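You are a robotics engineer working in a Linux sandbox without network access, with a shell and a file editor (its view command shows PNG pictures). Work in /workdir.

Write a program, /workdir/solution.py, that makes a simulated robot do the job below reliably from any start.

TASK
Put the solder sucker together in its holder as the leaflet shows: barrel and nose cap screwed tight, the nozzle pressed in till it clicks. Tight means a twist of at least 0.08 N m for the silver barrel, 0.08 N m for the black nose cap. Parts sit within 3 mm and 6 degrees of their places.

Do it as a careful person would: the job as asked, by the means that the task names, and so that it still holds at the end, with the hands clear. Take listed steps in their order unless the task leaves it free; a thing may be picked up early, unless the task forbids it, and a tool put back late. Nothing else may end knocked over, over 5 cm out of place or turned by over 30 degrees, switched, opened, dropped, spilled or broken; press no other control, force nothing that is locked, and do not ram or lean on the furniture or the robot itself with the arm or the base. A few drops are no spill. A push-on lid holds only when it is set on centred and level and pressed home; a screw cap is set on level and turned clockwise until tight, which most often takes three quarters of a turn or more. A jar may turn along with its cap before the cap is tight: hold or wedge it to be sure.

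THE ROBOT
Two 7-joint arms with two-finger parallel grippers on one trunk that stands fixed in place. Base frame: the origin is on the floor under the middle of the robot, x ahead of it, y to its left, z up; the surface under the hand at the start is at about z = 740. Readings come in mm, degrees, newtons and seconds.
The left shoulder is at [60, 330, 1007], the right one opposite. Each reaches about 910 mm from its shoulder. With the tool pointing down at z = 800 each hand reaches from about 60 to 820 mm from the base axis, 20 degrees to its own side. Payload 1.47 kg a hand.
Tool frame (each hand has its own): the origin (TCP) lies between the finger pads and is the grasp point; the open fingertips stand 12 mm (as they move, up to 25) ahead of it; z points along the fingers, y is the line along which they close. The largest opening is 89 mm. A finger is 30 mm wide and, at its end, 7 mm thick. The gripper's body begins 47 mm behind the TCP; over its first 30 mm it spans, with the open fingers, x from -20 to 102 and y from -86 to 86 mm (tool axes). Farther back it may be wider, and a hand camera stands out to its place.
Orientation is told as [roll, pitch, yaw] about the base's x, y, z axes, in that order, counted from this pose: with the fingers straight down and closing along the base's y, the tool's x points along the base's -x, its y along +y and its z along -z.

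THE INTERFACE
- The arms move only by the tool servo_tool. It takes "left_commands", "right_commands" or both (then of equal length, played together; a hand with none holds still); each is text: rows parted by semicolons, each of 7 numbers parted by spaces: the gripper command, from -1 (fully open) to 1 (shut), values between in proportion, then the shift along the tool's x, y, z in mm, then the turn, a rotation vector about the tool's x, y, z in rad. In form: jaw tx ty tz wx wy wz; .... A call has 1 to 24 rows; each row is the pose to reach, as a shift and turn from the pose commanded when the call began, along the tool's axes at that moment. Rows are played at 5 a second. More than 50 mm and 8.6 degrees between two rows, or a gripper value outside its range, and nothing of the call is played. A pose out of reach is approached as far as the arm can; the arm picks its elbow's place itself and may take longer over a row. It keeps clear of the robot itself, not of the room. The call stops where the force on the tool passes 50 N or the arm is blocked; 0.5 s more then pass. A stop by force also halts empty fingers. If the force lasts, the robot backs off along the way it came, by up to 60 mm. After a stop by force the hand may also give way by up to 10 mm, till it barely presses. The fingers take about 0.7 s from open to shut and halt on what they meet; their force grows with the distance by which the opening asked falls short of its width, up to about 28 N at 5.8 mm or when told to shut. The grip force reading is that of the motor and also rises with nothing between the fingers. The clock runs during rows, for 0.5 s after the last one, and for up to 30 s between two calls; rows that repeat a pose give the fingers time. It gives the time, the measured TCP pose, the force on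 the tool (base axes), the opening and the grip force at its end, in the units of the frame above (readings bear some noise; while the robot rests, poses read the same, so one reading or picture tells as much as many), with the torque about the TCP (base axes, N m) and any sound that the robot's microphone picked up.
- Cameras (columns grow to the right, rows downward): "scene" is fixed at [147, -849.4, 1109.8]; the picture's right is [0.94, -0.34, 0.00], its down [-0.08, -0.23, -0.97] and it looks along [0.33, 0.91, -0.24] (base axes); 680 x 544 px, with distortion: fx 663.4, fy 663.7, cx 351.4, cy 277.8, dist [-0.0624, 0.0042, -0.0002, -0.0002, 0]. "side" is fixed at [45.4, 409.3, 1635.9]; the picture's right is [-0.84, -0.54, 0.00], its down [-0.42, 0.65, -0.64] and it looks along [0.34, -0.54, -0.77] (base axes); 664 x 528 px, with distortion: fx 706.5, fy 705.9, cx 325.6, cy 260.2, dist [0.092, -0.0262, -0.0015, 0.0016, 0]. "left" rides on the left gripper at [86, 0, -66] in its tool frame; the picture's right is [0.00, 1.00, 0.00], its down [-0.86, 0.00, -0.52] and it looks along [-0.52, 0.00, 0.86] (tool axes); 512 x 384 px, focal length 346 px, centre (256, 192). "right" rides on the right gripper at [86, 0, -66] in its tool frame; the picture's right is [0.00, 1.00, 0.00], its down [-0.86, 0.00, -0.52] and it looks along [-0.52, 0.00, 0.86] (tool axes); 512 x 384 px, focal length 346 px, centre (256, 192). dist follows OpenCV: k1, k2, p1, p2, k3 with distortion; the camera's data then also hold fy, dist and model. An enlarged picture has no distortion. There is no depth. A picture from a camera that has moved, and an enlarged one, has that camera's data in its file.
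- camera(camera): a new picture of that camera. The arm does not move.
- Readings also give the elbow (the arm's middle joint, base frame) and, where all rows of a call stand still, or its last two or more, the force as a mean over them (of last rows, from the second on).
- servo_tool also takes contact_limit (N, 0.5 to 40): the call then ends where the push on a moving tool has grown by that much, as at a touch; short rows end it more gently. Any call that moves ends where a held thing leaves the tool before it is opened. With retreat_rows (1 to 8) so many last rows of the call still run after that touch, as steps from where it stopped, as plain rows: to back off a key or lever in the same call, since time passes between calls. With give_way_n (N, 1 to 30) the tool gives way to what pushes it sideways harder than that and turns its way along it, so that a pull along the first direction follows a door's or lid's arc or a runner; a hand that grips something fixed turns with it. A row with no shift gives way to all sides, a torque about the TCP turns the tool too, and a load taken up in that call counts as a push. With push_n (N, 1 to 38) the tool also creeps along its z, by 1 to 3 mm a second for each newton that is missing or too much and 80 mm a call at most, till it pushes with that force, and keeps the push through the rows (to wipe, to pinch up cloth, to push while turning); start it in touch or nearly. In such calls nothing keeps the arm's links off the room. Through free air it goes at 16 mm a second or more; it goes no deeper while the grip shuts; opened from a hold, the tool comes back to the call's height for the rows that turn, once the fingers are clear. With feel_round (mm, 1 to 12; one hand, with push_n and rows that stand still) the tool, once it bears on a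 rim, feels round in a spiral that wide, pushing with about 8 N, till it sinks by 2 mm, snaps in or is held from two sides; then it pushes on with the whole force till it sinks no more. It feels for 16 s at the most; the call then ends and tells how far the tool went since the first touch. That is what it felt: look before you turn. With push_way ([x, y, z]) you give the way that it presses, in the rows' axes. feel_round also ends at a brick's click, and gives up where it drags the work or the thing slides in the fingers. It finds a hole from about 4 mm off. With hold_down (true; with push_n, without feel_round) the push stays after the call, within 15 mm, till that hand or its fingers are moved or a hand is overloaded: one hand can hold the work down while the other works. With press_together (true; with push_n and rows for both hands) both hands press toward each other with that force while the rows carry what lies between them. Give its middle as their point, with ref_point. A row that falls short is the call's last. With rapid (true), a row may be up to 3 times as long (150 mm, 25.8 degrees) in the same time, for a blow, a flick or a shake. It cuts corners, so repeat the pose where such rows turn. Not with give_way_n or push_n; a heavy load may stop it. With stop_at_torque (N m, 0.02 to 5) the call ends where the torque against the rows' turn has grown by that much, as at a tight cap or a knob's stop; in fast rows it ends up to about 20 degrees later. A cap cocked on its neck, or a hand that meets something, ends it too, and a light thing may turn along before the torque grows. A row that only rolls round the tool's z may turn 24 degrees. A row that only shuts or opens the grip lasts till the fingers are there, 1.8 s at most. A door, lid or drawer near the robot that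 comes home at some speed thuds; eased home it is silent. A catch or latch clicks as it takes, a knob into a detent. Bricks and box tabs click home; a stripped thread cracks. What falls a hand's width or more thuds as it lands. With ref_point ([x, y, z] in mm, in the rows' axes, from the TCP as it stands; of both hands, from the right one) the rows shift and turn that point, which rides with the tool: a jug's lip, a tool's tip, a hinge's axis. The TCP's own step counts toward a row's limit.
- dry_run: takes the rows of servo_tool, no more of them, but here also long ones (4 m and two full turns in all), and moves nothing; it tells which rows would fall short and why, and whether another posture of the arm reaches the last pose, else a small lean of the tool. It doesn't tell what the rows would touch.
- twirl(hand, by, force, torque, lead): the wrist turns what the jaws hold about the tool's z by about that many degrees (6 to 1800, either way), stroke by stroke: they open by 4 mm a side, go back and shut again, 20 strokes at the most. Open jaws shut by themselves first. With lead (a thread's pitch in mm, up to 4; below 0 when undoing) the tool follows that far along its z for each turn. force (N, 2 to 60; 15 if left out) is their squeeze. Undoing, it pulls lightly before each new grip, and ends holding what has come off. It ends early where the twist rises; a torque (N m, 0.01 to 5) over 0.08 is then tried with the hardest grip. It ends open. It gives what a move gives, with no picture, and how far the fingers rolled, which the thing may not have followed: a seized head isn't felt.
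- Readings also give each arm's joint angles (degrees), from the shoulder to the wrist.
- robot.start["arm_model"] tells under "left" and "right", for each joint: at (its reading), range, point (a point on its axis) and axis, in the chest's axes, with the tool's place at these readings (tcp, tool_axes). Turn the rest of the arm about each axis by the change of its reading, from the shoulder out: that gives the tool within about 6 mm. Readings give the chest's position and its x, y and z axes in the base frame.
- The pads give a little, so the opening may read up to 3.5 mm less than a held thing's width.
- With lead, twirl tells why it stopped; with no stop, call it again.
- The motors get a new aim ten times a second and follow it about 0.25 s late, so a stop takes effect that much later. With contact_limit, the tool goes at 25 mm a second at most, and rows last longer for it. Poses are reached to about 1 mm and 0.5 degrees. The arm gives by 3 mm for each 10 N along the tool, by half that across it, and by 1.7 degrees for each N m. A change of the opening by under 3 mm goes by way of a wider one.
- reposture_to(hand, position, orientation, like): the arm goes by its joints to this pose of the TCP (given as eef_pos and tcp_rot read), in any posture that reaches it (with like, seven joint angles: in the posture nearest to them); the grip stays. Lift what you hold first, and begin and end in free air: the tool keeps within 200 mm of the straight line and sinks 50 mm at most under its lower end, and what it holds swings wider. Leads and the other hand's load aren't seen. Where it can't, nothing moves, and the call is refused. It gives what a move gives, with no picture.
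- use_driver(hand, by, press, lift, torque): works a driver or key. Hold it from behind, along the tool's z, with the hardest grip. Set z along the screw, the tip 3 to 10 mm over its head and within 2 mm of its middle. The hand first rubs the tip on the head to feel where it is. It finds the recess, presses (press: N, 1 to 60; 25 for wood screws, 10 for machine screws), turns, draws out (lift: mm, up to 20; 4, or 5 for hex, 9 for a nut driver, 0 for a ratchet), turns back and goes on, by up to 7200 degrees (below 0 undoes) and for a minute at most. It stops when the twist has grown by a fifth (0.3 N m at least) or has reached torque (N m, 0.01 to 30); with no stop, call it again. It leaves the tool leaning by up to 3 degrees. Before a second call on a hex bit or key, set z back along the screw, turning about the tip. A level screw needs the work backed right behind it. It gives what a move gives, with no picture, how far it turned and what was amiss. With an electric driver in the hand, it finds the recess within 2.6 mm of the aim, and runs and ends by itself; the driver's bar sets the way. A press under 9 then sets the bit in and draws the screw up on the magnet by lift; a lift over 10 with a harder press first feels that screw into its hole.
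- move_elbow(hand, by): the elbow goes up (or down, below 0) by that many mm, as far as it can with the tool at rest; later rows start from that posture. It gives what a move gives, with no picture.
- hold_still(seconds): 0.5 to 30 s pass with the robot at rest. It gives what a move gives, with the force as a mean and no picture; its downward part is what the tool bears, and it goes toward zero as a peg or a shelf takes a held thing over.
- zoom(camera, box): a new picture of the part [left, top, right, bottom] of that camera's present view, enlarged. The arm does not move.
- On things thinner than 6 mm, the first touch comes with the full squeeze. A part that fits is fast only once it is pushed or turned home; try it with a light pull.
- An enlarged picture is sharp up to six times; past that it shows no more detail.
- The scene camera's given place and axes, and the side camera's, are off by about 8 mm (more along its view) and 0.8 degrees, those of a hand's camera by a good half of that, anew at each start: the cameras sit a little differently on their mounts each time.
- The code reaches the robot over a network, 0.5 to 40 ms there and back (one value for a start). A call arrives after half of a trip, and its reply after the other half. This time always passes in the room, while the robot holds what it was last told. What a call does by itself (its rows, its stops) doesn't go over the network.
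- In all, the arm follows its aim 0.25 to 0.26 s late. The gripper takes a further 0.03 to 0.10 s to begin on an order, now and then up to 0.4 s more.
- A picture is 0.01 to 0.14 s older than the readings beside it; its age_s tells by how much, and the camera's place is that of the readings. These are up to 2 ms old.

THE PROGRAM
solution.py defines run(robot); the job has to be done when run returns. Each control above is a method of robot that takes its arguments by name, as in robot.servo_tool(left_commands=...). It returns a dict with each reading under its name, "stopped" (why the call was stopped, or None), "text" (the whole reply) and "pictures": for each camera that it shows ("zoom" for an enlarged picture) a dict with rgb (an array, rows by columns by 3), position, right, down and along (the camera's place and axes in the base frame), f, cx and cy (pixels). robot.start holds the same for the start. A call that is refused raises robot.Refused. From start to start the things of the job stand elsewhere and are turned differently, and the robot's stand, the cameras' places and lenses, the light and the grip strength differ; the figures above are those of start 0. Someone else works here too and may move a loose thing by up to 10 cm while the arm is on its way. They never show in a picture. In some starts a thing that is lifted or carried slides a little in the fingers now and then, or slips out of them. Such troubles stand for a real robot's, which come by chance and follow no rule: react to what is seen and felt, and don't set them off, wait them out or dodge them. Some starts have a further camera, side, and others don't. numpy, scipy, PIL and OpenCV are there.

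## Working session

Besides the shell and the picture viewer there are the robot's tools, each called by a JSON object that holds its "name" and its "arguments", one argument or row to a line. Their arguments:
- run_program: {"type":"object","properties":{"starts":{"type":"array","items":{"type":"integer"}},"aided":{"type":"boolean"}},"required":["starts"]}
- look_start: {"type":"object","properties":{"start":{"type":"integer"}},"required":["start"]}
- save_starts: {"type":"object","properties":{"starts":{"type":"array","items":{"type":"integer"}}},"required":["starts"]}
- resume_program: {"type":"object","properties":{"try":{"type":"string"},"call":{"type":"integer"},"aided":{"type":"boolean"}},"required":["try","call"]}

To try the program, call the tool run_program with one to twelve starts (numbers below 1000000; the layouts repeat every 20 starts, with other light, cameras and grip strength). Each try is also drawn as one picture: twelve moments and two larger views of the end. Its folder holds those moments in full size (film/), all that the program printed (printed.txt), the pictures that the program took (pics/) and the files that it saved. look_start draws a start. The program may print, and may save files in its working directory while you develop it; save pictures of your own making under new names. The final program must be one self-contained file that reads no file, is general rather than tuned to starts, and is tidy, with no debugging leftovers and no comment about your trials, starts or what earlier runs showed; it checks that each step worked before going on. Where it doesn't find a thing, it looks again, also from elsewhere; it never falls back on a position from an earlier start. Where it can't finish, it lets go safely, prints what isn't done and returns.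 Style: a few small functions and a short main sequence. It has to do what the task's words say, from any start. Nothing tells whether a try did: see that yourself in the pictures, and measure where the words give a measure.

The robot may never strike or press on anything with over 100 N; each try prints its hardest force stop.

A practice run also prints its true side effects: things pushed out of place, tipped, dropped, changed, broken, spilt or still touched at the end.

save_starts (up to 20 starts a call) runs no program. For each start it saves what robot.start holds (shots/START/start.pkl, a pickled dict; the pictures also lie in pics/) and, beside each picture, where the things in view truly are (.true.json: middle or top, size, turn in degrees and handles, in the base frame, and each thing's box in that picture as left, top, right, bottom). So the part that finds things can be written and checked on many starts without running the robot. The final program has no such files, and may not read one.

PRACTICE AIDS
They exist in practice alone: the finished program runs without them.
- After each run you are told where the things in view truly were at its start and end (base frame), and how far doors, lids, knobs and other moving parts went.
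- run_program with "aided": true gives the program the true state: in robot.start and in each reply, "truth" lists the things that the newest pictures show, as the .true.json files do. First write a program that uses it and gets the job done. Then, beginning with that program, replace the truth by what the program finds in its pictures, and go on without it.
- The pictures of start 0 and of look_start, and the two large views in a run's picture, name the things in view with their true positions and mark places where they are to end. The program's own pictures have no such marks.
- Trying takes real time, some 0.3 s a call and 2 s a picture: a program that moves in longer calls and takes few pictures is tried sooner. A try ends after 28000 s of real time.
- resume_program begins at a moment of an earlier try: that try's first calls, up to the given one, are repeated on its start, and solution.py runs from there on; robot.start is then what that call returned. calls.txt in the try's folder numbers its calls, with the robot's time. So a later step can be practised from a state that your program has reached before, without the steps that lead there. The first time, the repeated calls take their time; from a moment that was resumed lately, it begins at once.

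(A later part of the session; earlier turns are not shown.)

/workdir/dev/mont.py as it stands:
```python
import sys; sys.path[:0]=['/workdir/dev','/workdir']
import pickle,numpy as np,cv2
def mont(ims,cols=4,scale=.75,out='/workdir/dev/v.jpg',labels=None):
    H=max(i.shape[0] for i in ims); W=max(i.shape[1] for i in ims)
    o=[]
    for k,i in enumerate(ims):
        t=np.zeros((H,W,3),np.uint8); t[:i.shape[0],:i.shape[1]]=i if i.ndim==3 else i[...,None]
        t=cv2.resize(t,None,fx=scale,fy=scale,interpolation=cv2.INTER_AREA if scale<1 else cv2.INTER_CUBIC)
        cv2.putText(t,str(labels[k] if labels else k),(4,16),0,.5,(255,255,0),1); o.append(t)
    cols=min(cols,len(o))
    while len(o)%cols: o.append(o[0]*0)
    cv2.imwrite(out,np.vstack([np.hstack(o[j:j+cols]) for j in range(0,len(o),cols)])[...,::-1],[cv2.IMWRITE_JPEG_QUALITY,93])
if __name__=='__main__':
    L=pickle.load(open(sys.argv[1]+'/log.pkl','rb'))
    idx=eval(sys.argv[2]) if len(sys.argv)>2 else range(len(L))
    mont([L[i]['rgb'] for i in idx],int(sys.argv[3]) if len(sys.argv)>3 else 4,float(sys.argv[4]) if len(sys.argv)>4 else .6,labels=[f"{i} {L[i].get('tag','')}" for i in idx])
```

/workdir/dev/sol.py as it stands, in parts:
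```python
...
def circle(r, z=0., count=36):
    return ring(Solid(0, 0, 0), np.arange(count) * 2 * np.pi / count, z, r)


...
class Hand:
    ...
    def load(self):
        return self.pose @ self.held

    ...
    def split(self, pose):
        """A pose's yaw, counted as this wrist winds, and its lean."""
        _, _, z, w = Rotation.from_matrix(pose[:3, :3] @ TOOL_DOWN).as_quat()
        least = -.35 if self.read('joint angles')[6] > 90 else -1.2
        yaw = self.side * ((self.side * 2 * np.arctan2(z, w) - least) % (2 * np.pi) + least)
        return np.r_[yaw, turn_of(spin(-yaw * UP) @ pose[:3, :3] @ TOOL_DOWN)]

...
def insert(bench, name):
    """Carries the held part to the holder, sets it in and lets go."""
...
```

{"name": "run_program", "arguments": {
  "starts": [180,181,182,183,184,185,186,187,188,189,190,191],
  "aided": false
}}

```text
start 180: the program ran to its end; ended at 947 s after 551 calls; force stops 0; side effects: none; picture: runs/040_start180/film.png
truly, at the start (base frame, mm): blue sucker handle middle [377.0, 0.0, 789.0], turned -115.0 degrees; brass piston middle [416.0, 81.0, 783.0], turned -115.0 degrees; steel spring middle [564.0, 129.0, 760.0], turned -52.0 degrees; yellow filter middle [329.0, 5.0, 771.0], turned 112.0 degrees; silver barrel middle [546.0, 8.0, 777.0], turned -5.0 degrees; black nose cap middle [307.0, 70.0, 774.0], turned -177.0 degrees; white nozzle middle [274.0, 46.0, 774.0], turned -115.0 degrees; sucker parts block middle [347.0, 65.0, 753.0], turned -115.0 degrees; silver heat sink middle [445.0, -390.0, 750.0], turned -95.0 degrees; yellow taped transformer middle [325.0, -390.0, 754.0], turned -84.0 degrees; leaflet middle [759.0, -107.0, 873.0], turned -85.0 degrees; brown flat box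 left side middle [401.0, -476.0, 741.0], turned to 0.0 degrees (shut 90.0, open 0.0); brown flat box left back ear middle [493.0, -476.0, 741.0], turned to 0.0 degrees (shut 90.0, open 0.0); brown flat box left front ear middle [307.0, -476.0, 741.0], turned to -0.0 degrees (shut 90.0, open 0.0); brown flat box left lid wing middle [583.0, -486.0, 741.0], turned to 0.0 degrees (shut 90.0, open 0.0)
truly, at the end (base frame, mm): blue sucker handle middle [433.0, -100.0, 792.0], turned -90.0 degrees; brass piston middle [435.0, -100.0, 814.0], turned -117.0 degrees; steel spring middle [434.0, -100.0, 872.0], turned -37.0 degrees; yellow filter middle [435.0, -101.0, 897.0], turned 115.0 degrees; silver barrel middle [435.0, -100.0, 866.0], turned -6.0 degrees; black nose cap middle [435.0, -100.0, 903.0], turned 167.0 degrees; white nozzle middle [435.0, -100.0, 919.0], turned -117.0 degrees; silver heat sink middle [445.0, -390.0, 750.0], turned -95.0 degrees; yellow taped transformer middle [325.0, -390.0, 754.0], turned -84.0 degrees; brown flat box left side middle [401.0, -476.0, 741.0], turned to 0.0 degrees (shut 90.0, open 0.0); brown flat box left back ear middle [493.0, -476.0, 741.0], turned to 0.0 degrees (shut 90.0, open 0.0); brown flat box left front ear middle [307.0, -476.0, 741.0], turned to -0.0 degrees (shut 90.0, open 0.0); brown flat box left lid wing middle [583.0, -486.0, 741.0], turned to 0.0 degrees (shut 90.0, open 0.0); brown flat box middle [402.0, -590.0, 741.0], turned -90.0 degrees; brown flat box back wall middle [493.0, -590.0, 741.0], turned to -0.0 degrees (shut 90.0, open 0.0); brown flat box front wall middle [310.0, -590.0, 741.0], turned to -0.0 degrees (shut 90.0, open 0.0)
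truly, parts that move: brown flat box left side turns from 90 (shut) to 0 (open) degrees: 0 at the start, 0 to 0 on the way, 0 at the end; brown flat box left back ear turns from 90 (shut) to 0 (open) degrees: 0 at the start, 0 to 0 on the way, 0 at the end; brown flat box left front ear turns from 90 (shut) to 0 (open) degrees: -0 at the start, -0 to -0 on the way, -0 at the end; brown flat box left lid wing turns from 90 (shut) to 0 (open) degrees: 0 at the start, 0 to 0 on the way, 0 at the end; brown flat box back wall turns from 90 (shut) to 0 (open) degrees: -0 at the start, -0 to -0 on the way, -0 at the end; brown flat box front wall turns from 90 (shut) to 0 (open) degrees: -0 at the start, -0 to -0 on the way, -0 at the end

start 181: the program ran to its end; ended at 901 s after 505 calls; force stops 0; side effects: none; picture: runs/040_start181/film.png
truly, at the start (base frame, mm): blue sucker handle middle [485.0, 59.0, 789.0], turned -99.0 degrees; brass piston middle [500.0, 148.0, 783.0], turned -99.0 degrees; steel spring middle [362.0, -85.0, 760.0], turned 89.0 degrees; yellow filter middle [388.0, 169.0, 771.0], turned -99.0 degrees; silver barrel middle [552.0, 148.0, 777.0], turned -176.0 degrees; black nose cap middle [381.0, 122.0, 774.0], turned -99.0 degrees; white nozzle middle [373.0, 74.0, 774.0], turned -99.0 degrees; sucker parts block middle [438.0, 113.0, 753.0], turned -99.0 degrees; silver heat sink middle [445.0, -340.0, 750.0], turned -95.0 degrees; leaflet middle [706.0, -19.0, 873.0], turned -99.0 degrees; yellow taped transformer middle [325.0, -340.0, 754.0], turned -84.0 degrees; brown flat box left side middle [401.0, -426.0, 741.0], turned to 0.0 degrees (shut 90.0, open 0.0); brown flat box left back ear middle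 [493.0, -426.0, 741.0], turned to 0.0 degrees (shut 90.0, open 0.0); brown flat box left front ear middle [307.0, -426.0, 741.0], turned to -0.0 degrees (shut 90.0, open 0.0); brown flat box left lid wing middle [583.0, -436.0, 741.0], turned to 0.0 degrees (shut 90.0, open 0.0)
truly, at the end (base frame, mm): blue sucker handle middle [434.0, -50.0, 792.0], turned -91.0 degrees; brass piston middle [435.0, -49.0, 814.0], turned -98.0 degrees; steel spring middle [436.0, -51.0, 872.0], turned 107.0 degrees; yellow filter middle [436.0, -50.0, 897.0], turned -28.0 degrees; silver barrel middle [435.0, -50.0, 866.0], turned -176.0 degrees; black nose cap middle [435.0, -50.0, 903.0], turned -144.0 degrees; white nozzle middle [435.0, -50.0, 919.0], turned -99.0 degrees; silver heat sink middle [445.0, -340.0, 750.0], turned -95.0 degrees; yellow taped transformer middle [325.0, -340.0, 754.0], turned -84.0 degrees; brown flat box left side middle [401.0, -426.0, 741.0], turned to 0.0 degrees (shut 90.0, open 0.0); brown flat box left back ear middle [493.0, -426.0, 741.0], turned to 0.0 degrees (shut 90.0, open 0.0); brown flat box left front ear middle [307.0, -426.0, 741.0], turned to -0.0 degrees (shut 90.0, open 0.0); brown flat box left lid wing middle [583.0, -436.0, 741.0], turned to 0.0 degrees (shut 90.0, open 0.0); brown flat box middle [402.0, -540.0, 741.0], turned -90.0 degrees; brown flat box back wall middle [493.0, -540.0, 741.0], turned to -0.0 degrees (shut 90.0, open 0.0); brown flat box front wall middle [310.0, -540.0, 741.0], turned to -0.0 degrees (shut 90.0, open 0.0)
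truly, parts that move: brown flat box left side turns from 90 (shut) to 0 (open) degrees: 0 at the start, 0 to 0 on the way, 0 at the end; brown flat box left back ear turns from 90 (shut) to 0 (open) degrees: 0 at the start, 0 to 0 on the way, 0 at the end; brown flat box left front ear turns from 90 (shut) to 0 (open) degrees: -0 at the start, -0 to -0 on the way, -0 at the end; brown flat box left lid wing turns from 90 (shut) to 0 (open) degrees: 0 at the start, 0 to 0 on the way, 0 at the end; brown flat box back wall turns from 90 (shut) to 0 (open) degrees: -0 at the start, -0 to -0 on the way, -0 at the end; brown flat box front wall turns from 90 (shut) to 0 (open) degrees: -0 at the start, -0 to -0 on the way, -0 at the end

start 182: the program ran to its end; ended at 925 s after 529 calls; force stops 0; side effects: none; picture: runs/040_start182/film.png
truly, at the start (base frame, mm): blue sucker handle middle [544.0, 71.0, 789.0], turned -89.0 degrees; brass piston middle [543.0, 161.0, 783.0], turned -89.0 degrees; steel spring middle [284.0, -37.0, 760.0], turned -157.0 degrees; yellow filter middle [429.0, 162.0, 771.0], turned -89.0 degrees; silver barrel middle [554.0, -55.0, 777.0], turned -115.0 degrees; black nose cap middle [474.0, 97.0, 774.0], turned -3.0 degrees; white nozzle middle [431.0, 66.0, 774.0], turned -89.0 degrees; sucker parts block middle [488.0, 116.0, 753.0], turned -89.0 degrees; yellow taped transformer middle [375.0, -340.0, 754.0], turned -84.0 degrees; silver heat sink middle [495.0, -340.0, 750.0], turned -95.0 degrees; brown flat box left side middle [451.0, -426.0, 741.0], turned to 0.0 degrees (shut 90.0, open 0.0); brown flat box left front ear middle [357.0, -426.0, 741.0], turned to -0.0 degrees (shut 90.0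, open 0.0); brown flat box left back ear middle [543.0, -426.0, 741.0], turned to 0.0 degrees (shut 90.0, open 0.0); brown flat box left lid wing middle [633.0, -436.0, 741.0], turned to 0.0 degrees (shut 90.0, open 0.0)
truly, at the end (base frame, mm): blue sucker handle middle [484.0, -50.0, 792.0], turned -91.0 degrees; brass piston middle [485.0, -49.0, 814.0], turned -90.0 degrees; steel spring middle [484.0, -50.0, 872.0], turned -165.0 degrees; yellow filter middle [485.0, -50.0, 897.0], turned -86.0 degrees; silver barrel middle [485.0, -50.0, 866.0], turned -116.0 degrees; black nose cap middle [485.0, -50.0, 903.0], turned -4.0 degrees; white nozzle middle [485.0, -50.0, 919.0], turned -88.0 degrees; yellow taped transformer middle [375.0, -340.0, 754.0], turned -84.0 degrees; silver heat sink middle [495.0, -340.0, 750.0], turned -95.0 degrees; brown flat box left side middle [451.0, -426.0, 741.0], turned to 0.0 degrees (shut 90.0, open 0.0); brown flat box left front ear middle [357.0, -426.0, 741.0], turned to -0.0 degrees (shut 90.0, open 0.0); brown flat box left back ear middle [543.0, -426.0, 741.0], turned to 0.0 degrees (shut 90.0, open 0.0); brown flat box middle [452.0, -540.0, 741.0], turned -90.0 degrees; brown flat box front wall middle [360.0, -540.0, 741.0], turned to -0.0 degrees (shut 90.0, open 0.0); brown flat box wall top middle [334.0, -540.0, 741.0], turned to -0.0 degrees (shut 90.0, open 0.0); brown flat box back wall middle [543.0, -540.0, 741.0], turned to -0.0 degrees (shut 90.0, open 0.0)
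truly, parts that move: brown flat box left side turns from 90 (shut) to 0 (open) degrees: 0 at the start, 0 to 0 on the way, 0 at the end; brown flat box left front ear turns from 90 (shut) to 0 (open) degrees: -0 at the start, -0 to -0 on the way, -0 at the end; brown flat box left back ear turns from 90 (shut) to 0 (open) degrees: 0 at the start, 0 to 0 on the way, 0 at the end; brown flat box left lid wing turns from 90 (shut) to 0 (open) degrees: 0 at the start, 0 to 0 on the way, 0 at the end; brown flat box front wall turns from 90 (shut) to 0 (open) degrees: -0 at the start, -0 to -0 on the way, -0 at the end; brown flat box back wall turns from 90 (shut) to 0 (open) degrees: -0 at the start, -0 to -0 on the way, -0 at the end; brown flat box wall top turns from 90 (shut) to 0 (open) degrees: -0 at the start, -0 to -0 on the way, -0 at the end

start 183: the program ran to its end; ended at 1045 s after 613 calls; force stops 0; side effects: none; picture: runs/040_start183/film.png
truly, at the start (base frame, mm): blue sucker handle middle [559.0, 71.0, 789.0], turned -88.0 degrees; brass piston middle [557.0, 162.0, 783.0], turned -88.0 degrees; steel spring middle [378.0, 103.0, 760.0], turned -175.0 degrees; yellow filter middle [524.0, 150.0, 771.0], turned -110.0 degrees; silver barrel middle [493.0, 225.0, 777.0], turned 142.0 degrees; black nose cap middle [506.0, 56.0, 774.0], turned 1.0 degrees; white nozzle middle [446.0, 65.0, 774.0], turned -88.0 degrees; sucker parts block middle [503.0, 115.0, 753.0], turned -88.0 degrees; yellow taped transformer middle [375.0, -290.0, 754.0], turned -84.0 degrees; silver heat sink middle [495.0, -290.0, 750.0], turned -95.0 degrees
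truly, at the end (base frame, mm): blue sucker handle middle [484.0, 0.0, 792.0], turned -90.0 degrees; brass piston middle [485.0, 1.0, 814.0], turned -88.0 degrees; steel spring middle [486.0, 0.0, 872.0], turned -165.0 degrees; yellow filter middle [485.0, 0.0, 897.0], turned -109.0 degrees; silver barrel middle [485.0, 0.0, 866.0], turned 142.0 degrees; black nose cap middle [485.0, 0.0, 903.0], turned -30.0 degrees; white nozzle middle [485.0, 1.0, 919.0], turned -74.0 degrees; yellow taped transformer middle [375.0, -290.0, 754.0], turned -84.0 degrees; brown flat box left side middle [451.0, -376.0, 741.0], turned to 0.0 degrees (shut 90.0, open 0.0); silver heat sink middle [495.0, -290.0, 750.0], turned -95.0 degrees; brown flat box left front ear middle [357.0, -376.0, 741.0], turned to -0.0 degrees (shut 90.0, open 0.0); brown flat box left back ear middle [543.0, -376.0, 741.0], turned to 0.0 degrees (shut 90.0, open 0.0); brown flat box middle [451.0, -490.0, 741.0], turned -90.0 degrees; brown flat box front wall middle [360.0, -490.0, 741.0], turned to -0.0 degrees (shut 90.0, open 0.0); brown flat box wall top middle [334.0, -490.0, 741.0], turned to -0.0 degrees (shut 90.0, open 0.0); brown flat box back wall middle [543.0, -490.0, 741.0], turned to -0.0 degrees (shut 90.0, open 0.0)
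truly, parts that move: brown flat box left side turns from 90 (shut) to 0 (open) degrees: 0 at the start, 0 to 0 on the way, 0 at the end; brown flat box left front ear turns from 90 (shut) to 0 (open) degrees: -0 at the start, -0 to -0 on the way, -0 at the end; brown flat box left back ear turns from 90 (shut) to 0 (open) degrees: 0 at the start, 0 to 0 on the way, 0 at the end; brown flat box front wall turns from 90 (shut) to 0 (open) degrees: -0 at the start, -0 to -0 on the way, -0 at the end; brown flat box wall top turns from 90 (shut) to 0 (open) degrees: -0 at the start, -0 to -0 on the way, -0 at the end; brown flat box back wall turns from 90 (shut) to 0 (open) degrees: -0 at the start, -0 to -0 on the way, -0 at the end; brown flat box left lid wing turns from 90 (shut) to 0 (open) degrees: 0 at the start, 0 to 0 on the way, 0 at the end; brown flat box inner wall turns from 90 (shut) to 0 (open) degrees: 0 at the start, 0 to 0 on the way, 0 at the end
A try at the filter failed: the filter was not found

start 184: the program ran to its end; ended at 884 s after 505 calls; force stops 0; side effects: none; picture: runs/040_start184/film.png
truly, at the start (base frame, mm): blue sucker handle middle [554.0, 74.0, 789.0], turned -90.0 degrees; brass piston middle [556.0, 164.0, 783.0], turned -90.0 degrees; steel spring middle [594.0, -12.0, 760.0], turned 144.0 degrees; yellow filter middle [430.0, 119.0, 771.0], turned 56.0 degrees; silver barrel middle [313.0, 8.0, 777.0], turned -176.0 degrees; black nose cap middle [513.0, 161.0, 774.0], turned -77.0 degrees; white nozzle middle [442.0, 72.0, 774.0], turned -90.0 degrees; silver heat sink middle [495.0, -340.0, 750.0], turned -95.0 degrees; yellow taped transformer middle [375.0, -340.0, 754.0],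 turned -84.0 degrees; sucker parts block middle [500.0, 120.0, 753.0], turned -90.0 degrees; brown flat box left side middle [451.0, -426.0, 741.0], turned to 0.0 degrees (shut 90.0, open 0.0); brown flat box left front ear middle [357.0, -426.0, 741.0], turned to -0.0 degrees (shut 90.0, open 0.0); brown flat box left back ear middle [542.0, -426.0, 741.0], turned to 0.0 degrees (shut 90.0, open 0.0); leaflet middle [771.0, 83.0, 873.0], turned -89.0 degrees; brown flat box left lid wing middle [632.0, -436.0, 741.0], turned to 0.0 degrees (shut 90.0, open 0.0)
truly, at the end (base frame, mm): blue sucker handle middle [484.0, -50.0, 792.0], turned -90.0 degrees; brass piston middle [485.0, -49.0, 814.0], turned -92.0 degrees; steel spring middle [486.0, -49.0, 872.0], turned 172.0 degrees; yellow filter middle [485.0, -50.0, 897.0], turned 44.0 degrees; silver barrel middle [485.0, -50.0, 866.0], turned -166.0 degrees; black nose cap middle [485.0, -50.0, 903.0], turned -75.0 degrees; white nozzle middle [485.0, -50.0, 920.0], turned -90.0 degrees; yellow taped transformer middle [375.0, -340.0, 754.0], turned -84.0 degrees; silver heat sink middle [495.0, -340.0, 750.0], turned -95.0 degrees; brown flat box left side middle [451.0, -426.0, 741.0], turned to 0.0 degrees (shut 90.0, open 0.0); brown flat box left front ear middle [357.0, -426.0, 741.0], turned to -0.0 degrees (shut 90.0, open 0.0); brown flat box left back ear middle [542.0, -426.0, 741.0], turned to 0.0 degrees (shut 90.0, open 0.0); brown flat box middle [451.0, -540.0, 741.0], turned -90.0 degrees; brown flat box front wall middle [360.0, -540.0, 741.0], turned to -0.0 degrees (shut 90.0, open 0.0); brown flat box wall top middle [334.0, -540.0, 741.0], turned to -0.0 degrees (shut 90.0, open 0.0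); brown flat box back wall middle [543.0, -540.0, 741.0], turned to -0.0 degrees (shut 90.0, open 0.0)
truly, parts that move: brown flat box left side turns from 90 (shut) to 0 (open) degrees: 0 at the start, 0 to 0 on the way, 0 at the end; brown flat box left front ear turns from 90 (shut) to 0 (open) degrees: -0 at the start, -0 to -0 on the way, -0 at the end; brown flat box left back ear turns from 90 (shut) to 0 (open) degrees: 0 at the start, 0 to 0 on the way, 0 at the end; brown flat box left lid wing turns from 90 (shut) to 0 (open) degrees: 0 at the start, 0 to 0 on the way, 0 at the end; brown flat box front wall turns from 90 (shut) to 0 (open) degrees: -0 at the start, -0 to -0 on the way, -0 at the end; brown flat box wall top turns from 90 (shut) to 0 (open) degrees: -0 at the start, -0 to -0 on the way, -0 at the end; brown flat box inner wall turns from 90 (shut) to 0 (open) degrees: 0 at the start, 0 to 0 on the way, 0 at the end; brown flat box back wall turns from 90 (shut) to 0 (open) degrees: -0 at the start, -0 to -0 on the way, -0 at the end

start 185: the program ran to its end; ended at 916 s after 519 calls; force stops 0; side effects: none; picture: runs/040_start185/film.png
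truly, at the start (base frame, mm): blue sucker handle middle [513.0, 30.0, 789.0], turned -106.0 degrees; brass piston middle [539.0, 116.0, 783.0], turned -106.0 degrees; steel spring middle [561.0, -64.0, 760.0], turned -165.0 degrees; yellow filter middle [422.0, 163.0, 771.0], turned 164.0 degrees; silver barrel middle [680.0, 63.0, 777.0], turned -53.0 degrees; black nose cap middle [538.0, 70.0, 774.0], turned -18.0 degrees; white nozzle middle [404.0, 59.0, 774.0], turned -106.0 degrees; sucker parts block middle [473.0, 89.0, 753.0], turned -106.0 degrees; yellow taped transformer middle [425.0, -390.0, 754.0], turned -84.0 degrees; silver heat sink middle [545.0, -390.0, 750.0], turned -95.0 degrees; brown flat box left front ear middle [407.0, -476.0, 741.0], turned to -0.0 degrees (shut 90.0, open 0.0); brown flat box left side middle [501.0, -476.0, 741.0], turned to 0.0 degrees (shut 90.0, open 0.0)
truly, at the end (base frame, mm): blue sucker handle middle [534.0, -100.0, 792.0], turned -92.0 degrees; brass piston middle [534.0, -100.0, 814.0], turned -106.0 degrees; steel spring middle [535.0, -100.0, 872.0], turned -60.0 degrees; yellow filter middle [535.0, -99.0, 897.0], turned 163.0 degrees; silver barrel middle [535.0, -100.0, 866.0], turned -55.0 degrees; black nose cap middle [535.0, -100.0, 903.0], turned -18.0 degrees; white nozzle middle [535.0, -100.0, 919.0], turned -106.0 degrees; yellow taped transformer middle [425.0, -390.0, 754.0], turned -84.0 degrees; silver heat sink middle [545.0, -390.0, 750.0], turned -95.0 degrees; brown flat box left front ear middle [407.0, -476.0, 741.0], turned to -0.0 degrees (shut 90.0, open 0.0); brown flat box left side middle [501.0, -476.0, 741.0], turned to 0.0 degrees (shut 90.0, open 0.0); brown flat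 box left back ear middle [593.0, -476.0, 741.0], turned to 0.0 degrees (shut 90.0, open 0.0); brown flat box front wall middle [410.0, -590.0, 741.0], turned to -0.0 degrees (shut 90.0, open 0.0); brown flat box wall top middle [384.0, -590.0, 741.0], turned to -0.0 degrees (shut 90.0, open 0.0); brown flat box inner wall middle [358.0, -590.0, 741.0], turned to 0.0 degrees (shut 90.0, open 0.0); brown flat box middle [502.0, -590.0, 741.0], turned -90.0 degrees
truly, parts that move: brown flat box left front ear turns from 90 (shut) to 0 (open) degrees: -0 at the start, -0 to -0 on the way, -0 at the end; brown flat box left side turns from 90 (shut) to 0 (open) degrees: 0 at the start, 0 to 0 on the way, 0 at the end; brown flat box left back ear turns from 90 (shut) to 0 (open) degrees: 0 at the start, 0 to 0 on the way, 0 at the end; brown flat box front wall turns from 90 (shut) to 0 (open) degrees: -0 at the start, -0 to -0 on the way, -0 at the end; brown flat box wall top turns from 90 (shut) to 0 (open) degrees: -0 at the start, -0 to -0 on the way, -0 at the end; brown flat box inner wall turns from 90 (shut) to 0 (open) degrees: 0 at the start, 0 to 0 on the way, 0 at the end; brown flat box left lid wing turns from 90 (shut) to 0 (open) degrees: 0 at the start, 0 to 0 on the way, 0 at the end

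start 186: the program ran to its end; ended at 923 s after 522 calls; force stops 0; side effects: none; picture: runs/040_start186/film.png
truly, at the start (base frame, mm): blue sucker handle middle [550.0, 69.0, 789.0], turned -87.0 degrees; brass piston middle [546.0, 160.0, 783.0], turned -87.0 degrees; steel spring middle [304.0, -14.0, 760.0], turned 129.0 degrees; yellow filter middle [503.0, 170.0, 771.0], turned -75.0 degrees; silver barrel middle [645.0, -95.0, 777.0], turned -87.0 degrees; black nose cap middle [472.0, 91.0, 774.0], turned -13.0 degrees; white nozzle middle [438.0, 61.0, 774.0], turned -87.0 degrees; sucker parts block middle [493.0, 112.0, 753.0], turned -87.0 degrees; yellow taped transformer middle [375.0, -340.0, 754.0], turned -84.0 degrees; silver heat sink middle [495.0, -340.0, 750.0], turned -95.0 degrees; brown flat box left side middle [451.0, -426.0, 741.0], turned to 0.0 degrees (shut 90.0, open 0.0); brown flat box left front ear middle [357.0, -426.0, 741.0], turned to -0.0 degrees (shut 90.0, open 0.0); brown flat box left back ear middle [543.0, -426.0, 741.0], turned to 0.0 degrees (shut 90.0, open 0.0); brown flat box left lid wing middle [633.0, -436.0, 741.0], turned to 0.0 degrees (shut 90.0, open 0.0); leaflet middle [812.0, -49.0, 873.0], turned -89.0 degrees
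truly, at the end (base frame, mm): blue sucker handle middle [484.0, -50.0, 792.0], turned -90.0 degrees; brass piston middle [485.0, -50.0, 814.0], turned -88.0 degrees; steel spring middle [485.0, -50.0, 872.0], turned 154.0 degrees; yellow filter middle [485.0, -50.0, 897.0], turned -76.0 degrees; silver barrel middle [485.0, -50.0, 866.0], turned -87.0 degrees; black nose cap middle [485.0, -50.0, 903.0], turned -28.0 degrees; white nozzle middle [486.0, -49.0, 919.0], turned -86.0 degrees; yellow taped transformer middle [375.0, -340.0, 754.0], turned -84.0 degrees; silver heat sink middle [495.0, -340.0, 750.0], turned -95.0 degrees; brown flat box left side middle [451.0, -426.0, 741.0], turned to 0.0 degrees (shut 90.0, open 0.0); brown flat box left front ear middle [357.0, -426.0, 741.0], turned to -0.0 degrees (shut 90.0, open 0.0); brown flat box left back ear middle [543.0, -426.0, 741.0], turned to 0.0 degrees (shut 90.0, open 0.0); brown flat box middle [452.0, -540.0, 741.0], turned -90.0 degrees; brown flat box front wall middle [360.0, -540.0, 741.0], turned to -0.0 degrees (shut 90.0, open 0.0); brown flat box wall top middle [334.0, -540.0, 741.0], turned to -0.0 degrees (shut 90.0, open 0.0); brown flat box back wall middle [543.0, -540.0, 741.0], turned to -0.0 degrees (shut 90.0, open 0.0)
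truly, parts that move: brown flat box left side turns from 90 (shut) to 0 (open) degrees: 0 at the start, 0 to 0 on the way, 0 at the end; brown flat box left front ear turns from 90 (shut) to 0 (open) degrees: -0 at the start, -0 to -0 on the way, -0 at the end; brown flat box left back ear turns from 90 (shut) to 0 (open) degrees: 0 at the start, 0 to 0 on the way, 0 at the end; brown flat box left lid wing turns from 90 (shut) to 0 (open) degrees: 0 at the start, 0 to 0 on the way, 0 at the end; brown flat box front wall turns from 90 (shut) to 0 (open) degrees: -0 at the start, -0 to -0 on the way, -0 at the end; brown flat box wall top turns from 90 (shut) to 0 (open) degrees: -0 at the start, -0 to -0 on the way, -0 at the end; brown flat box back wall turns from 90 (shut) to 0 (open) degrees: -0 at the start, -0 to -0 on the way, -0 at the end; brown flat box lid turns from 90 (shut) to 0 (open) degrees: -0 at the start, -0 to -0 on the way, -0 at the end

start 187: the program ran to its end; ended at 894 s after 509 calls; force stops 0; side effects: none; picture: runs/040_start187/film.png
truly, at the start (base frame, mm): blue sucker handle middle [600.0, -71.0, 789.0], turned -94.0 degrees; brass piston middle [608.0, 19.0, 783.0], turned -94.0 degrees; steel spring middle [611.0, -187.0, 760.0], turned -61.0 degrees; yellow filter middle [503.0, 5.0, 771.0], turned 161.0 degrees; silver barrel middle [355.0, -174.0, 777.0], turned 27.0 degrees; black nose cap middle [546.0, 19.0, 774.0], turned 74.0 degrees; white nozzle middle [488.0, -66.0, 774.0], turned -94.0 degrees; sucker parts block middle [549.0, -22.0, 753.0], turned -94.0 degrees; silver heat sink middle [495.0, -490.0, 750.0], turned -95.0 degrees; yellow taped transformer middle [375.0,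 -490.0, 754.0], turned -84.0 degrees; brown flat box left side middle [451.0, -576.0, 741.0], turned to 0.0 degrees (shut 90.0, open 0.0); brown flat box left back ear middle [542.0, -576.0, 741.0], turned to 0.0 degrees (shut 90.0, open 0.0); brown flat box left front ear middle [357.0, -576.0, 741.0], turned to -0.0 degrees (shut 90.0, open 0.0); brown flat box left lid wing middle [632.0, -586.0, 741.0], turned to 0.0 degrees (shut 90.0, open 0.0); leaflet middle [798.0, -207.0, 873.0], turned -82.0 degrees; brown flat box middle [451.0, -690.0, 741.0], turned -90.0 degrees
truly, at the end (base frame, mm): blue sucker handle middle [484.0, -200.0, 792.0], turned -90.0 degrees; brass piston middle [485.0, -200.0, 814.0], turned -94.0 degrees; steel spring middle [484.0, -200.0, 872.0], turned -32.0 degrees; yellow filter middle [485.0, -201.0, 897.0], turned 163.0 degrees; silver barrel middle [485.0, -200.0, 866.0], turned 28.0 degrees; black nose cap middle [485.0, -200.0, 903.0], turned 76.0 degrees; white nozzle middle [485.0, -200.0, 920.0], turned -94.0 degrees; yellow taped transformer middle [375.0, -490.0, 754.0], turned -84.0 degrees; silver heat sink middle [495.0, -490.0, 750.0], turned -95.0 degrees; brown flat box left side middle [451.0, -576.0, 741.0], turned to 0.0 degrees (shut 90.0, open 0.0); brown flat box left front ear middle [357.0, -576.0, 741.0], turned to -0.0 degrees (shut 90.0, open 0.0); brown flat box left back ear middle [542.0, -576.0, 741.0], turned to 0.0 degrees (shut 90.0, open 0.0)
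truly, parts that move: brown flat box left side turns from 90 (shut) to 0 (open) degrees: 0 at the start, 0 to 0 on the way, 0 at the end; brown flat box left back ear turns from 90 (shut) to 0 (open) degrees: 0 at the start, 0 to 0 on the way, 0 at the end; brown flat box left front ear turns from 90 (shut) to 0 (open) degrees: -0 at the start, -0 to -0 on the way, -0 at the end; brown flat box left lid wing turns from 90 (shut) to 0 (open) degrees: 0 at the start, 0 to 0 on the way, 0 at the end

start 188: the program ran to its end; ended at 936 s after 522 calls; force stops 0; side effects: none; picture: runs/040_start188/film.png
truly, at the start (base frame, mm): blue sucker handle middle [570.0, 128.0, 789.0], turned -88.0 degrees; brass piston middle [567.0, 219.0, 783.0], turned -88.0 degrees; steel spring middle [380.0, -40.0, 760.0], turned 174.0 degrees; yellow filter middle [474.0, 221.0, 771.0], turned -24.0 degrees; silver barrel middle [529.0, 58.0, 777.0], turned -4.0 degrees; black nose cap middle [578.0, 171.0, 774.0], turned 96.0 degrees; white nozzle middle [458.0, 121.0, 774.0], turned -88.0 degrees; silver heat sink middle [445.0, -290.0, 750.0], turned -95.0 degrees; yellow taped transformer middle [325.0, -290.0, 754.0], turned -84.0 degrees; brown flat box left side middle [401.0, -376.0, 741.0], turned to 0.0 degrees (shut 90.0, open 0.0); brown flat box left back ear middle [493.0, -376.0, 741.0], turned to 0.0 degrees (shut 90.0, open 0.0); brown flat box left front ear middle [307.0, -376.0, 741.0], turned to -0.0 degrees (shut 90.0, open 0.0); brown flat box left lid wing middle [582.0, -386.0, 741.0], turned to 0.0 degrees (shut 90.0, open 0.0); sucker parts block middle [514.0, 172.0, 753.0], turned -88.0 degrees; leaflet middle [747.0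, -14.0, 873.0], turned -87.0 degrees; brown flat box middle [401.0, -490.0, 741.0], turned -90.0 degrees
truly, at the end (base frame, mm): blue sucker handle middle [434.0, 0.0, 792.0], turned -92.0 degrees; brass piston middle [435.0, 1.0, 814.0], turned -90.0 degrees; steel spring middle [435.0, -1.0, 872.0], turned 162.0 degrees; yellow filter middle [435.0, 0.0, 897.0], turned -28.0 degrees; silver barrel middle [435.0, 0.0, 866.0], turned -4.0 degrees; black nose cap middle [435.0, 0.0, 903.0], turned 109.0 degrees; white nozzle middle [435.0, 0.0, 919.0], turned -87.0 degrees; silver heat sink middle [445.0, -290.0, 750.0], turned -95.0 degrees; brown flat box left side middle [401.0, -376.0, 741.0], turned to 0.0 degrees (shut 90.0, open 0.0); brown flat box left back ear middle [493.0, -376.0, 741.0], turned to 0.0 degrees (shut 90.0, open 0.0); yellow taped transformer middle [325.0, -290.0, 754.0], turned -84.0 degrees; brown flat box left front ear middle [307.0, -376.0, 741.0], turned to -0.0 degrees (shut 90.0, open 0.0); brown flat box middle [401.0, -490.0, 741.0], turned -90.0 degrees; brown flat box back wall middle [493.0, -490.0, 741.0], turned to -0.0 degrees (shut 90.0, open 0.0); brown flat box left lid wing middle [582.0, -386.0, 741.0], turned to 0.0 degrees (shut 90.0, open 0.0); brown flat box front wall middle [310.0, -490.0, 741.0], turned to -0.0 degrees (shut 90.0, open 0.0)
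truly, parts that move: brown flat box left side turns from 90 (shut) to 0 (open) degrees: 0 at the start, 0 to 0 on the way, 0 at the end; brown flat box left back ear turns from 90 (shut) to 0 (open) degrees: 0 at the start, 0 to 0 on the way, 0 at the end; brown flat box left front ear turns from 90 (shut) to 0 (open) degrees: -0 at the start, -0 to -0 on the way, -0 at the end; brown flat box left lid wing turns from 90 (shut) to 0 (open) degrees: 0 at the start, 0 to 0 on the way, 0 at the end; brown flat box back wall turns from 90 (shut) to 0 (open) degrees: -0 at the start, -0 to -0 on the way, -0 at the end; brown flat box front wall turns from 90 (shut) to 0 (open) degrees: -0 at the start, -0 to -0 on the way, -0 at the end; brown flat box wall top turns from 90 (shut) to 0 (open) degrees: -0 at the start, -0 to -0 on the way, -0 at the end; brown flat box lid turns from 90 (shut) to 0 (open) degrees: -0 at the start, -0 to -0 on the way, -0 at the end

start 189: the program ran to its end; ended at 901 s after 517 calls; force stops 0; side effects: none; picture: runs/040_start189/film.png
truly, at the start (base frame, mm): blue sucker handle middle [418.0, 108.0, 789.0], turned -97.0 degrees; brass piston middle [429.0, 198.0, 783.0], turned -97.0 degrees; steel spring middle [496.0, -53.0, 760.0], turned -1.0 degrees; yellow filter middle [371.0, 191.0, 771.0], turned 166.0 degrees; silver barrel middle [501.0, 145.0, 777.0], turned 6.0 degrees; black nose cap middle [348.0, 123.0, 774.0], turned 110.0 degrees; white nozzle middle [306.0, 119.0, 774.0], turned -97.0 degrees; sucker parts block middle [369.0, 160.0, 753.0], turned -97.0 degrees; yellow taped transformer middle [325.0, -290.0, 754.0], turned -84.0 degrees; silver heat sink middle [445.0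, -290.0, 750.0], turned -95.0 degrees; leaflet middle [709.0, 45.0, 873.0], turned -89.0 degrees
truly, at the end (base frame, mm): blue sucker handle middle [434.0, 0.0, 792.0], turned -91.0 degrees; brass piston middle [434.0, 0.0, 814.0], turned -98.0 degrees; steel spring middle [434.0, 0.0, 872.0], turned -13.0 degrees; yellow filter middle [434.0, 0.0, 897.0], turned 169.0 degrees; silver barrel middle [435.0, 0.0, 866.0], turned 5.0 degrees; black nose cap middle [435.0, 0.0, 903.0], turned 108.0 degrees; white nozzle middle [435.0, 0.0, 919.0], turned -98.0 degrees; silver heat sink middle [445.0, -290.0, 750.0], turned -95.0 degrees; brown flat box left side middle [401.0, -376.0, 741.0], turned to 0.0 degrees (shut 90.0, open 0.0); brown flat box left back ear middle [492.0, -376.0, 741.0], turned to 0.0 degrees (shut 90.0, open 0.0); yellow taped transformer middle [325.0, -290.0, 754.0], turned -84.0 degrees; brown flat box left front ear middle [307.0, -376.0, 741.0], turned to -0.0 degrees (shut 90.0, open 0.0); brown flat box middle [401.0, -490.0, 741.0], turned -90.0 degrees; brown flat box back wall middle [493.0, -490.0, 741.0], turned to -0.0 degrees (shut 90.0, open 0.0); brown flat box left lid wing middle [582.0, -386.0, 741.0], turned to 0.0 degrees (shut 90.0, open 0.0); brown flat box front wall middle [310.0, -490.0, 741.0], turned to -0.0 degrees (shut 90.0, open 0.0)
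truly, parts that move: brown flat box left side turns from 90 (shut) to 0 (open) degrees: 0 at the start, 0 to 0 on the way, 0 at the end; brown flat box left back ear turns from 90 (shut) to 0 (open) degrees: 0 at the start, 0 to 0 on the way, 0 at the end; brown flat box left front ear turns from 90 (shut) to 0 (open) degrees: -0 at the start, -0 to -0 on the way, -0 at the end; brown flat box back wall turns from 90 (shut) to 0 (open) degrees: -0 at the start, -0 to -0 on the way, -0 at the end; brown flat box left lid wing turns from 90 (shut) to 0 (open) degrees: 0 at the start, 0 to 0 on the way, 0 at the end; brown flat box front wall turns from 90 (shut) to 0 (open) degrees: -0 at the start, -0 to -0 on the way, -0 at the end

start 190: the program ran to its end; ended at 880 s after 512 calls; force stops 0; side effects: none; picture: runs/040_start190/film.png
truly, at the start (base frame, mm): blue sucker handle middle [512.0, 18.0, 789.0], turned -108.0 degrees; brass piston middle [541.0, 103.0, 783.0], turned -108.0 degrees; steel spring middle [346.0, 87.0, 760.0], turned 62.0 degrees; yellow filter middle [458.0, 83.0, 771.0], turned 141.0 degrees; silver barrel middle [268.0, 64.0, 777.0], turned -149.0 degrees; black nose cap middle [419.0, 96.0, 774.0], turned -108.0 degrees; white nozzle middle [405.0, 50.0, 774.0], turned -108.0 degrees; leaflet middle [710.0, -149.0, 873.0], turned -89.0 degrees; sucker parts block middle [475.0, 78.0, 753.0], turned -108.0 degrees; silver heat sink middle [445.0, -390.0, 750.0], turned -95.0 degrees; yellow taped transformer middle [325.0, -390.0, 754.0], turned -84.0 degrees; brown flat box left side middle [401.0, -476.0, 741.0], turned to 0.0 degrees (shut 90.0, open 0.0); brown flat box left back ear middle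 [493.0, -476.0, 741.0], turned to 0.0 degrees (shut 90.0, open 0.0); brown flat box left front ear middle [307.0, -476.0, 741.0], turned to -0.0 degrees (shut 90.0, open 0.0)
truly, at the end (base frame, mm): blue sucker handle middle [434.0, -100.0, 792.0], turned -90.0 degrees; brass piston middle [435.0, -100.0, 814.0], turned -108.0 degrees; steel spring middle [434.0, -100.0, 872.0], turned 56.0 degrees; yellow filter middle [435.0, -100.0, 897.0], turned 152.0 degrees; silver barrel middle [435.0, -100.0, 866.0], turned -149.0 degrees; black nose cap middle [435.0, -100.0, 903.0], turned -139.0 degrees; white nozzle middle [435.0, -100.0, 919.0], turned -107.0 degrees; silver heat sink middle [445.0, -390.0, 750.0], turned -95.0 degrees; yellow taped transformer middle [325.0, -390.0, 754.0], turned -84.0 degrees; brown flat box left side middle [401.0, -476.0, 741.0], turned to 0.0 degrees (shut 90.0, open 0.0); brown flat box left back ear middle [493.0, -476.0, 741.0], turned to 0.0 degrees (shut 90.0, open 0.0); brown flat box left front ear middle [307.0, -476.0, 741.0], turned to -0.0 degrees (shut 90.0, open 0.0); brown flat box left lid wing middle [583.0, -486.0, 741.0], turned to 0.0 degrees (shut 90.0, open 0.0); brown flat box middle [402.0, -590.0, 741.0], turned -90.0 degrees; brown flat box back wall middle [493.0, -590.0, 741.0], turned to -0.0 degrees (shut 90.0, open 0.0); leaflet middle [710.0, -149.0, 873.0], turned -89.0 degrees
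truly, parts that move: brown flat box left side turns from 90 (shut) to 0 (open) degrees: 0 at the start, 0 to 0 on the way, 0 at the end; brown flat box left back ear turns from 90 (shut) to 0 (open) degrees: 0 at the start, 0 to 0 on the way, 0 at the end; brown flat box left front ear turns from 90 (shut) to 0 (open) degrees: -0 at the start, -0 to -0 on the way, -0 at the end; brown flat box left lid wing turns from 90 (shut) to 0 (open) degrees: 0 at the start, 0 to 0 on the way, 0 at the end; brown flat box back wall turns from 90 (shut) to 0 (open) degrees: -0 at the start, -0 to -0 on the way, -0 at the end; brown flat box front wall turns from 90 (shut) to 0 (open) degrees: -0 at the start, -0 to -0 on the way, -0 at the end

start 191: the program ran to its end; ended at 876 s after 489 calls; force stops 0; side effects: none; picture: runs/040_start191/film.png
truly, at the start (base frame, mm): blue sucker handle middle [402.0, -84.0, 789.0], turned -59.0 degrees; brass piston middle [356.0, -6.0, 783.0], turned -59.0 degrees; steel spring middle [489.0, 21.0, 760.0], turned 136.0 degrees; yellow filter middle [268.0, -46.0, 771.0], turned 131.0 degrees; silver barrel middle [546.0, -229.0, 777.0], turned 93.0 degrees; black nose cap middle [289.0, -86.0, 774.0], turned -123.0 degrees; white nozzle middle [307.0, -144.0, 774.0], turned -59.0 degrees; sucker parts block middle [331.0, -73.0, 753.0], turned -59.0 degrees; yellow taped transformer middle [325.0, -490.0, 754.0], turned -84.0 degrees; silver heat sink middle [445.0, -490.0, 750.0], turned -95.0 degrees; leaflet middle [712.0, -239.0, 873.0], turned -90.0 degrees
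truly, at the end (base frame, mm): blue sucker handle middle [434.0, -200.0, 792.0], turned -92.0 degrees; brass piston middle [434.0, -200.0, 814.0], turned -61.0 degrees; steel spring middle [435.0, -198.0, 872.0], turned 133.0 degrees; yellow filter middle [434.0, -199.0, 897.0], turned 169.0 degrees; silver barrel middle [435.0, -200.0, 866.0], turned 91.0 degrees; black nose cap middle [435.0, -200.0, 903.0], turned -125.0 degrees; white nozzle middle [435.0, -200.0, 919.0], turned -58.0 degrees; silver heat sink middle [445.0, -490.0, 750.0], turned -95.0 degrees; yellow taped transformer middle [325.0, -490.0, 754.0], turned -84.0 degrees; leaflet middle [712.0, -239.0, 873.0], turned -90.0 degrees; brown flat box left side middle [402.0, -576.0, 741.0], turned to 0.0 degrees (shut 90.0, open 0.0); brown flat box left back ear middle [493.0, -576.0, 741.0], turned to 0.0 degrees (shut 90.0, open 0.0); brown flat box left front ear middle [307.0, -576.0, 741.0], turned to -0.0 degrees (shut 90.0, open 0.0)
truly, parts that move: brown flat box left side turns from 90 (shut) to 0 (open) degrees: 0 at the start, 0 to 0 on the way, 0 at the end; brown flat box left back ear turns from 90 (shut) to 0 (open) degrees: 0 at the start, 0 to 0 on the way, 0 at the end; brown flat box left front ear turns from 90 (shut) to 0 (open) degrees: -0 at the start, -0 to -0 on the way, -0 at the end; brown flat box left lid wing turns from 90 (shut) to 0 (open) degrees: 0 at the start, 0 to 0 on the way, 0 at the end
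```

```bash
cd /workdir; cmp solution.py runs/040_start191/solution.py && cmp solution.py dev/sol.py && echo "final file in place"; cat runs/040_*/printed.txt; for s in 180 181 182 183 184 185 186 187 188 189 190 191; do echo -n "$s twirls $(grep -c twirl runs/040_start$s/calls.txt); "; done; echo; python - <<'E'
import sys,glob,json; sys.path.insert(0,'dev')
import cv2,numpy as np
from mont import mont
fs=sorted(glob.glob('runs/040_start183/pics/*_zoom.json'),key=lambda f:int(f.split('/')[-1].split('_')[0]))
out=[]
for f in fs:
    p=json.load(open(f)); P=np.array([524,150,772.])-p['position']
    z=P@p['along']; u=p['f']*(P@p['right'])/z+p['cx']; v=p['f']*(P@p['down'])/z+p['cy']
    n=int(f.split('/')[-1].split('_')[0])
    if n>300 and abs(u-256)<60 and abs(v-192)<60 and z<300: out.append((n,f,u,v))
print([(o[0],round(o[2]),round(o[3])) for o in out])
ims=[]
for n,f,u,v in out[:3]:
    im=cv2.imread(f[:-5]+'.png')[...,::-1].copy(); cv2.circle(im,(int(u),int(v)),6,(255,0,0),2); ims.append(im)
ims.append(cv2.resize(cv2.imread('runs/040_start183/film.png')[600:,640:,::-1],(512,320)))
mont(ims,4,.7,labels=[o[0] for o in out[:3]]+['end'])
E
```

```text
final file in place
A try at the filter failed: the filter was not found
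180 twirls 2; 181 twirls 2; 182 twirls 2; 183 twirls 2; 184 twirls 2; 185 twirls 2; 186 twirls 2; 187 twirls 2; 188 twirls 3; 189 twirls 2; 190 twirls 2; 191 twirls 2; 
[(400, 211, 216), (402, 198, 218)]
```

View /workdir/dev/v.jpg

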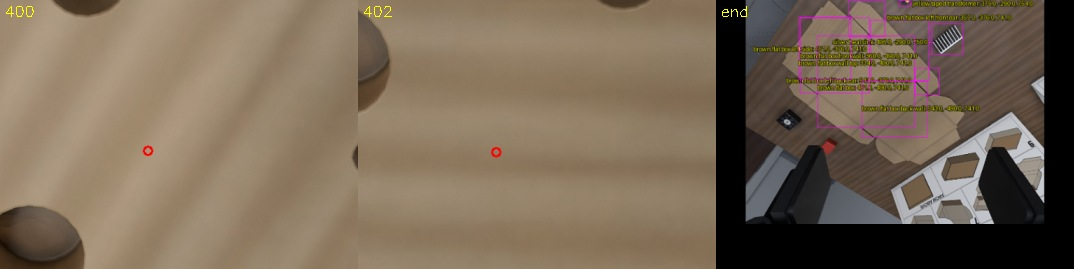

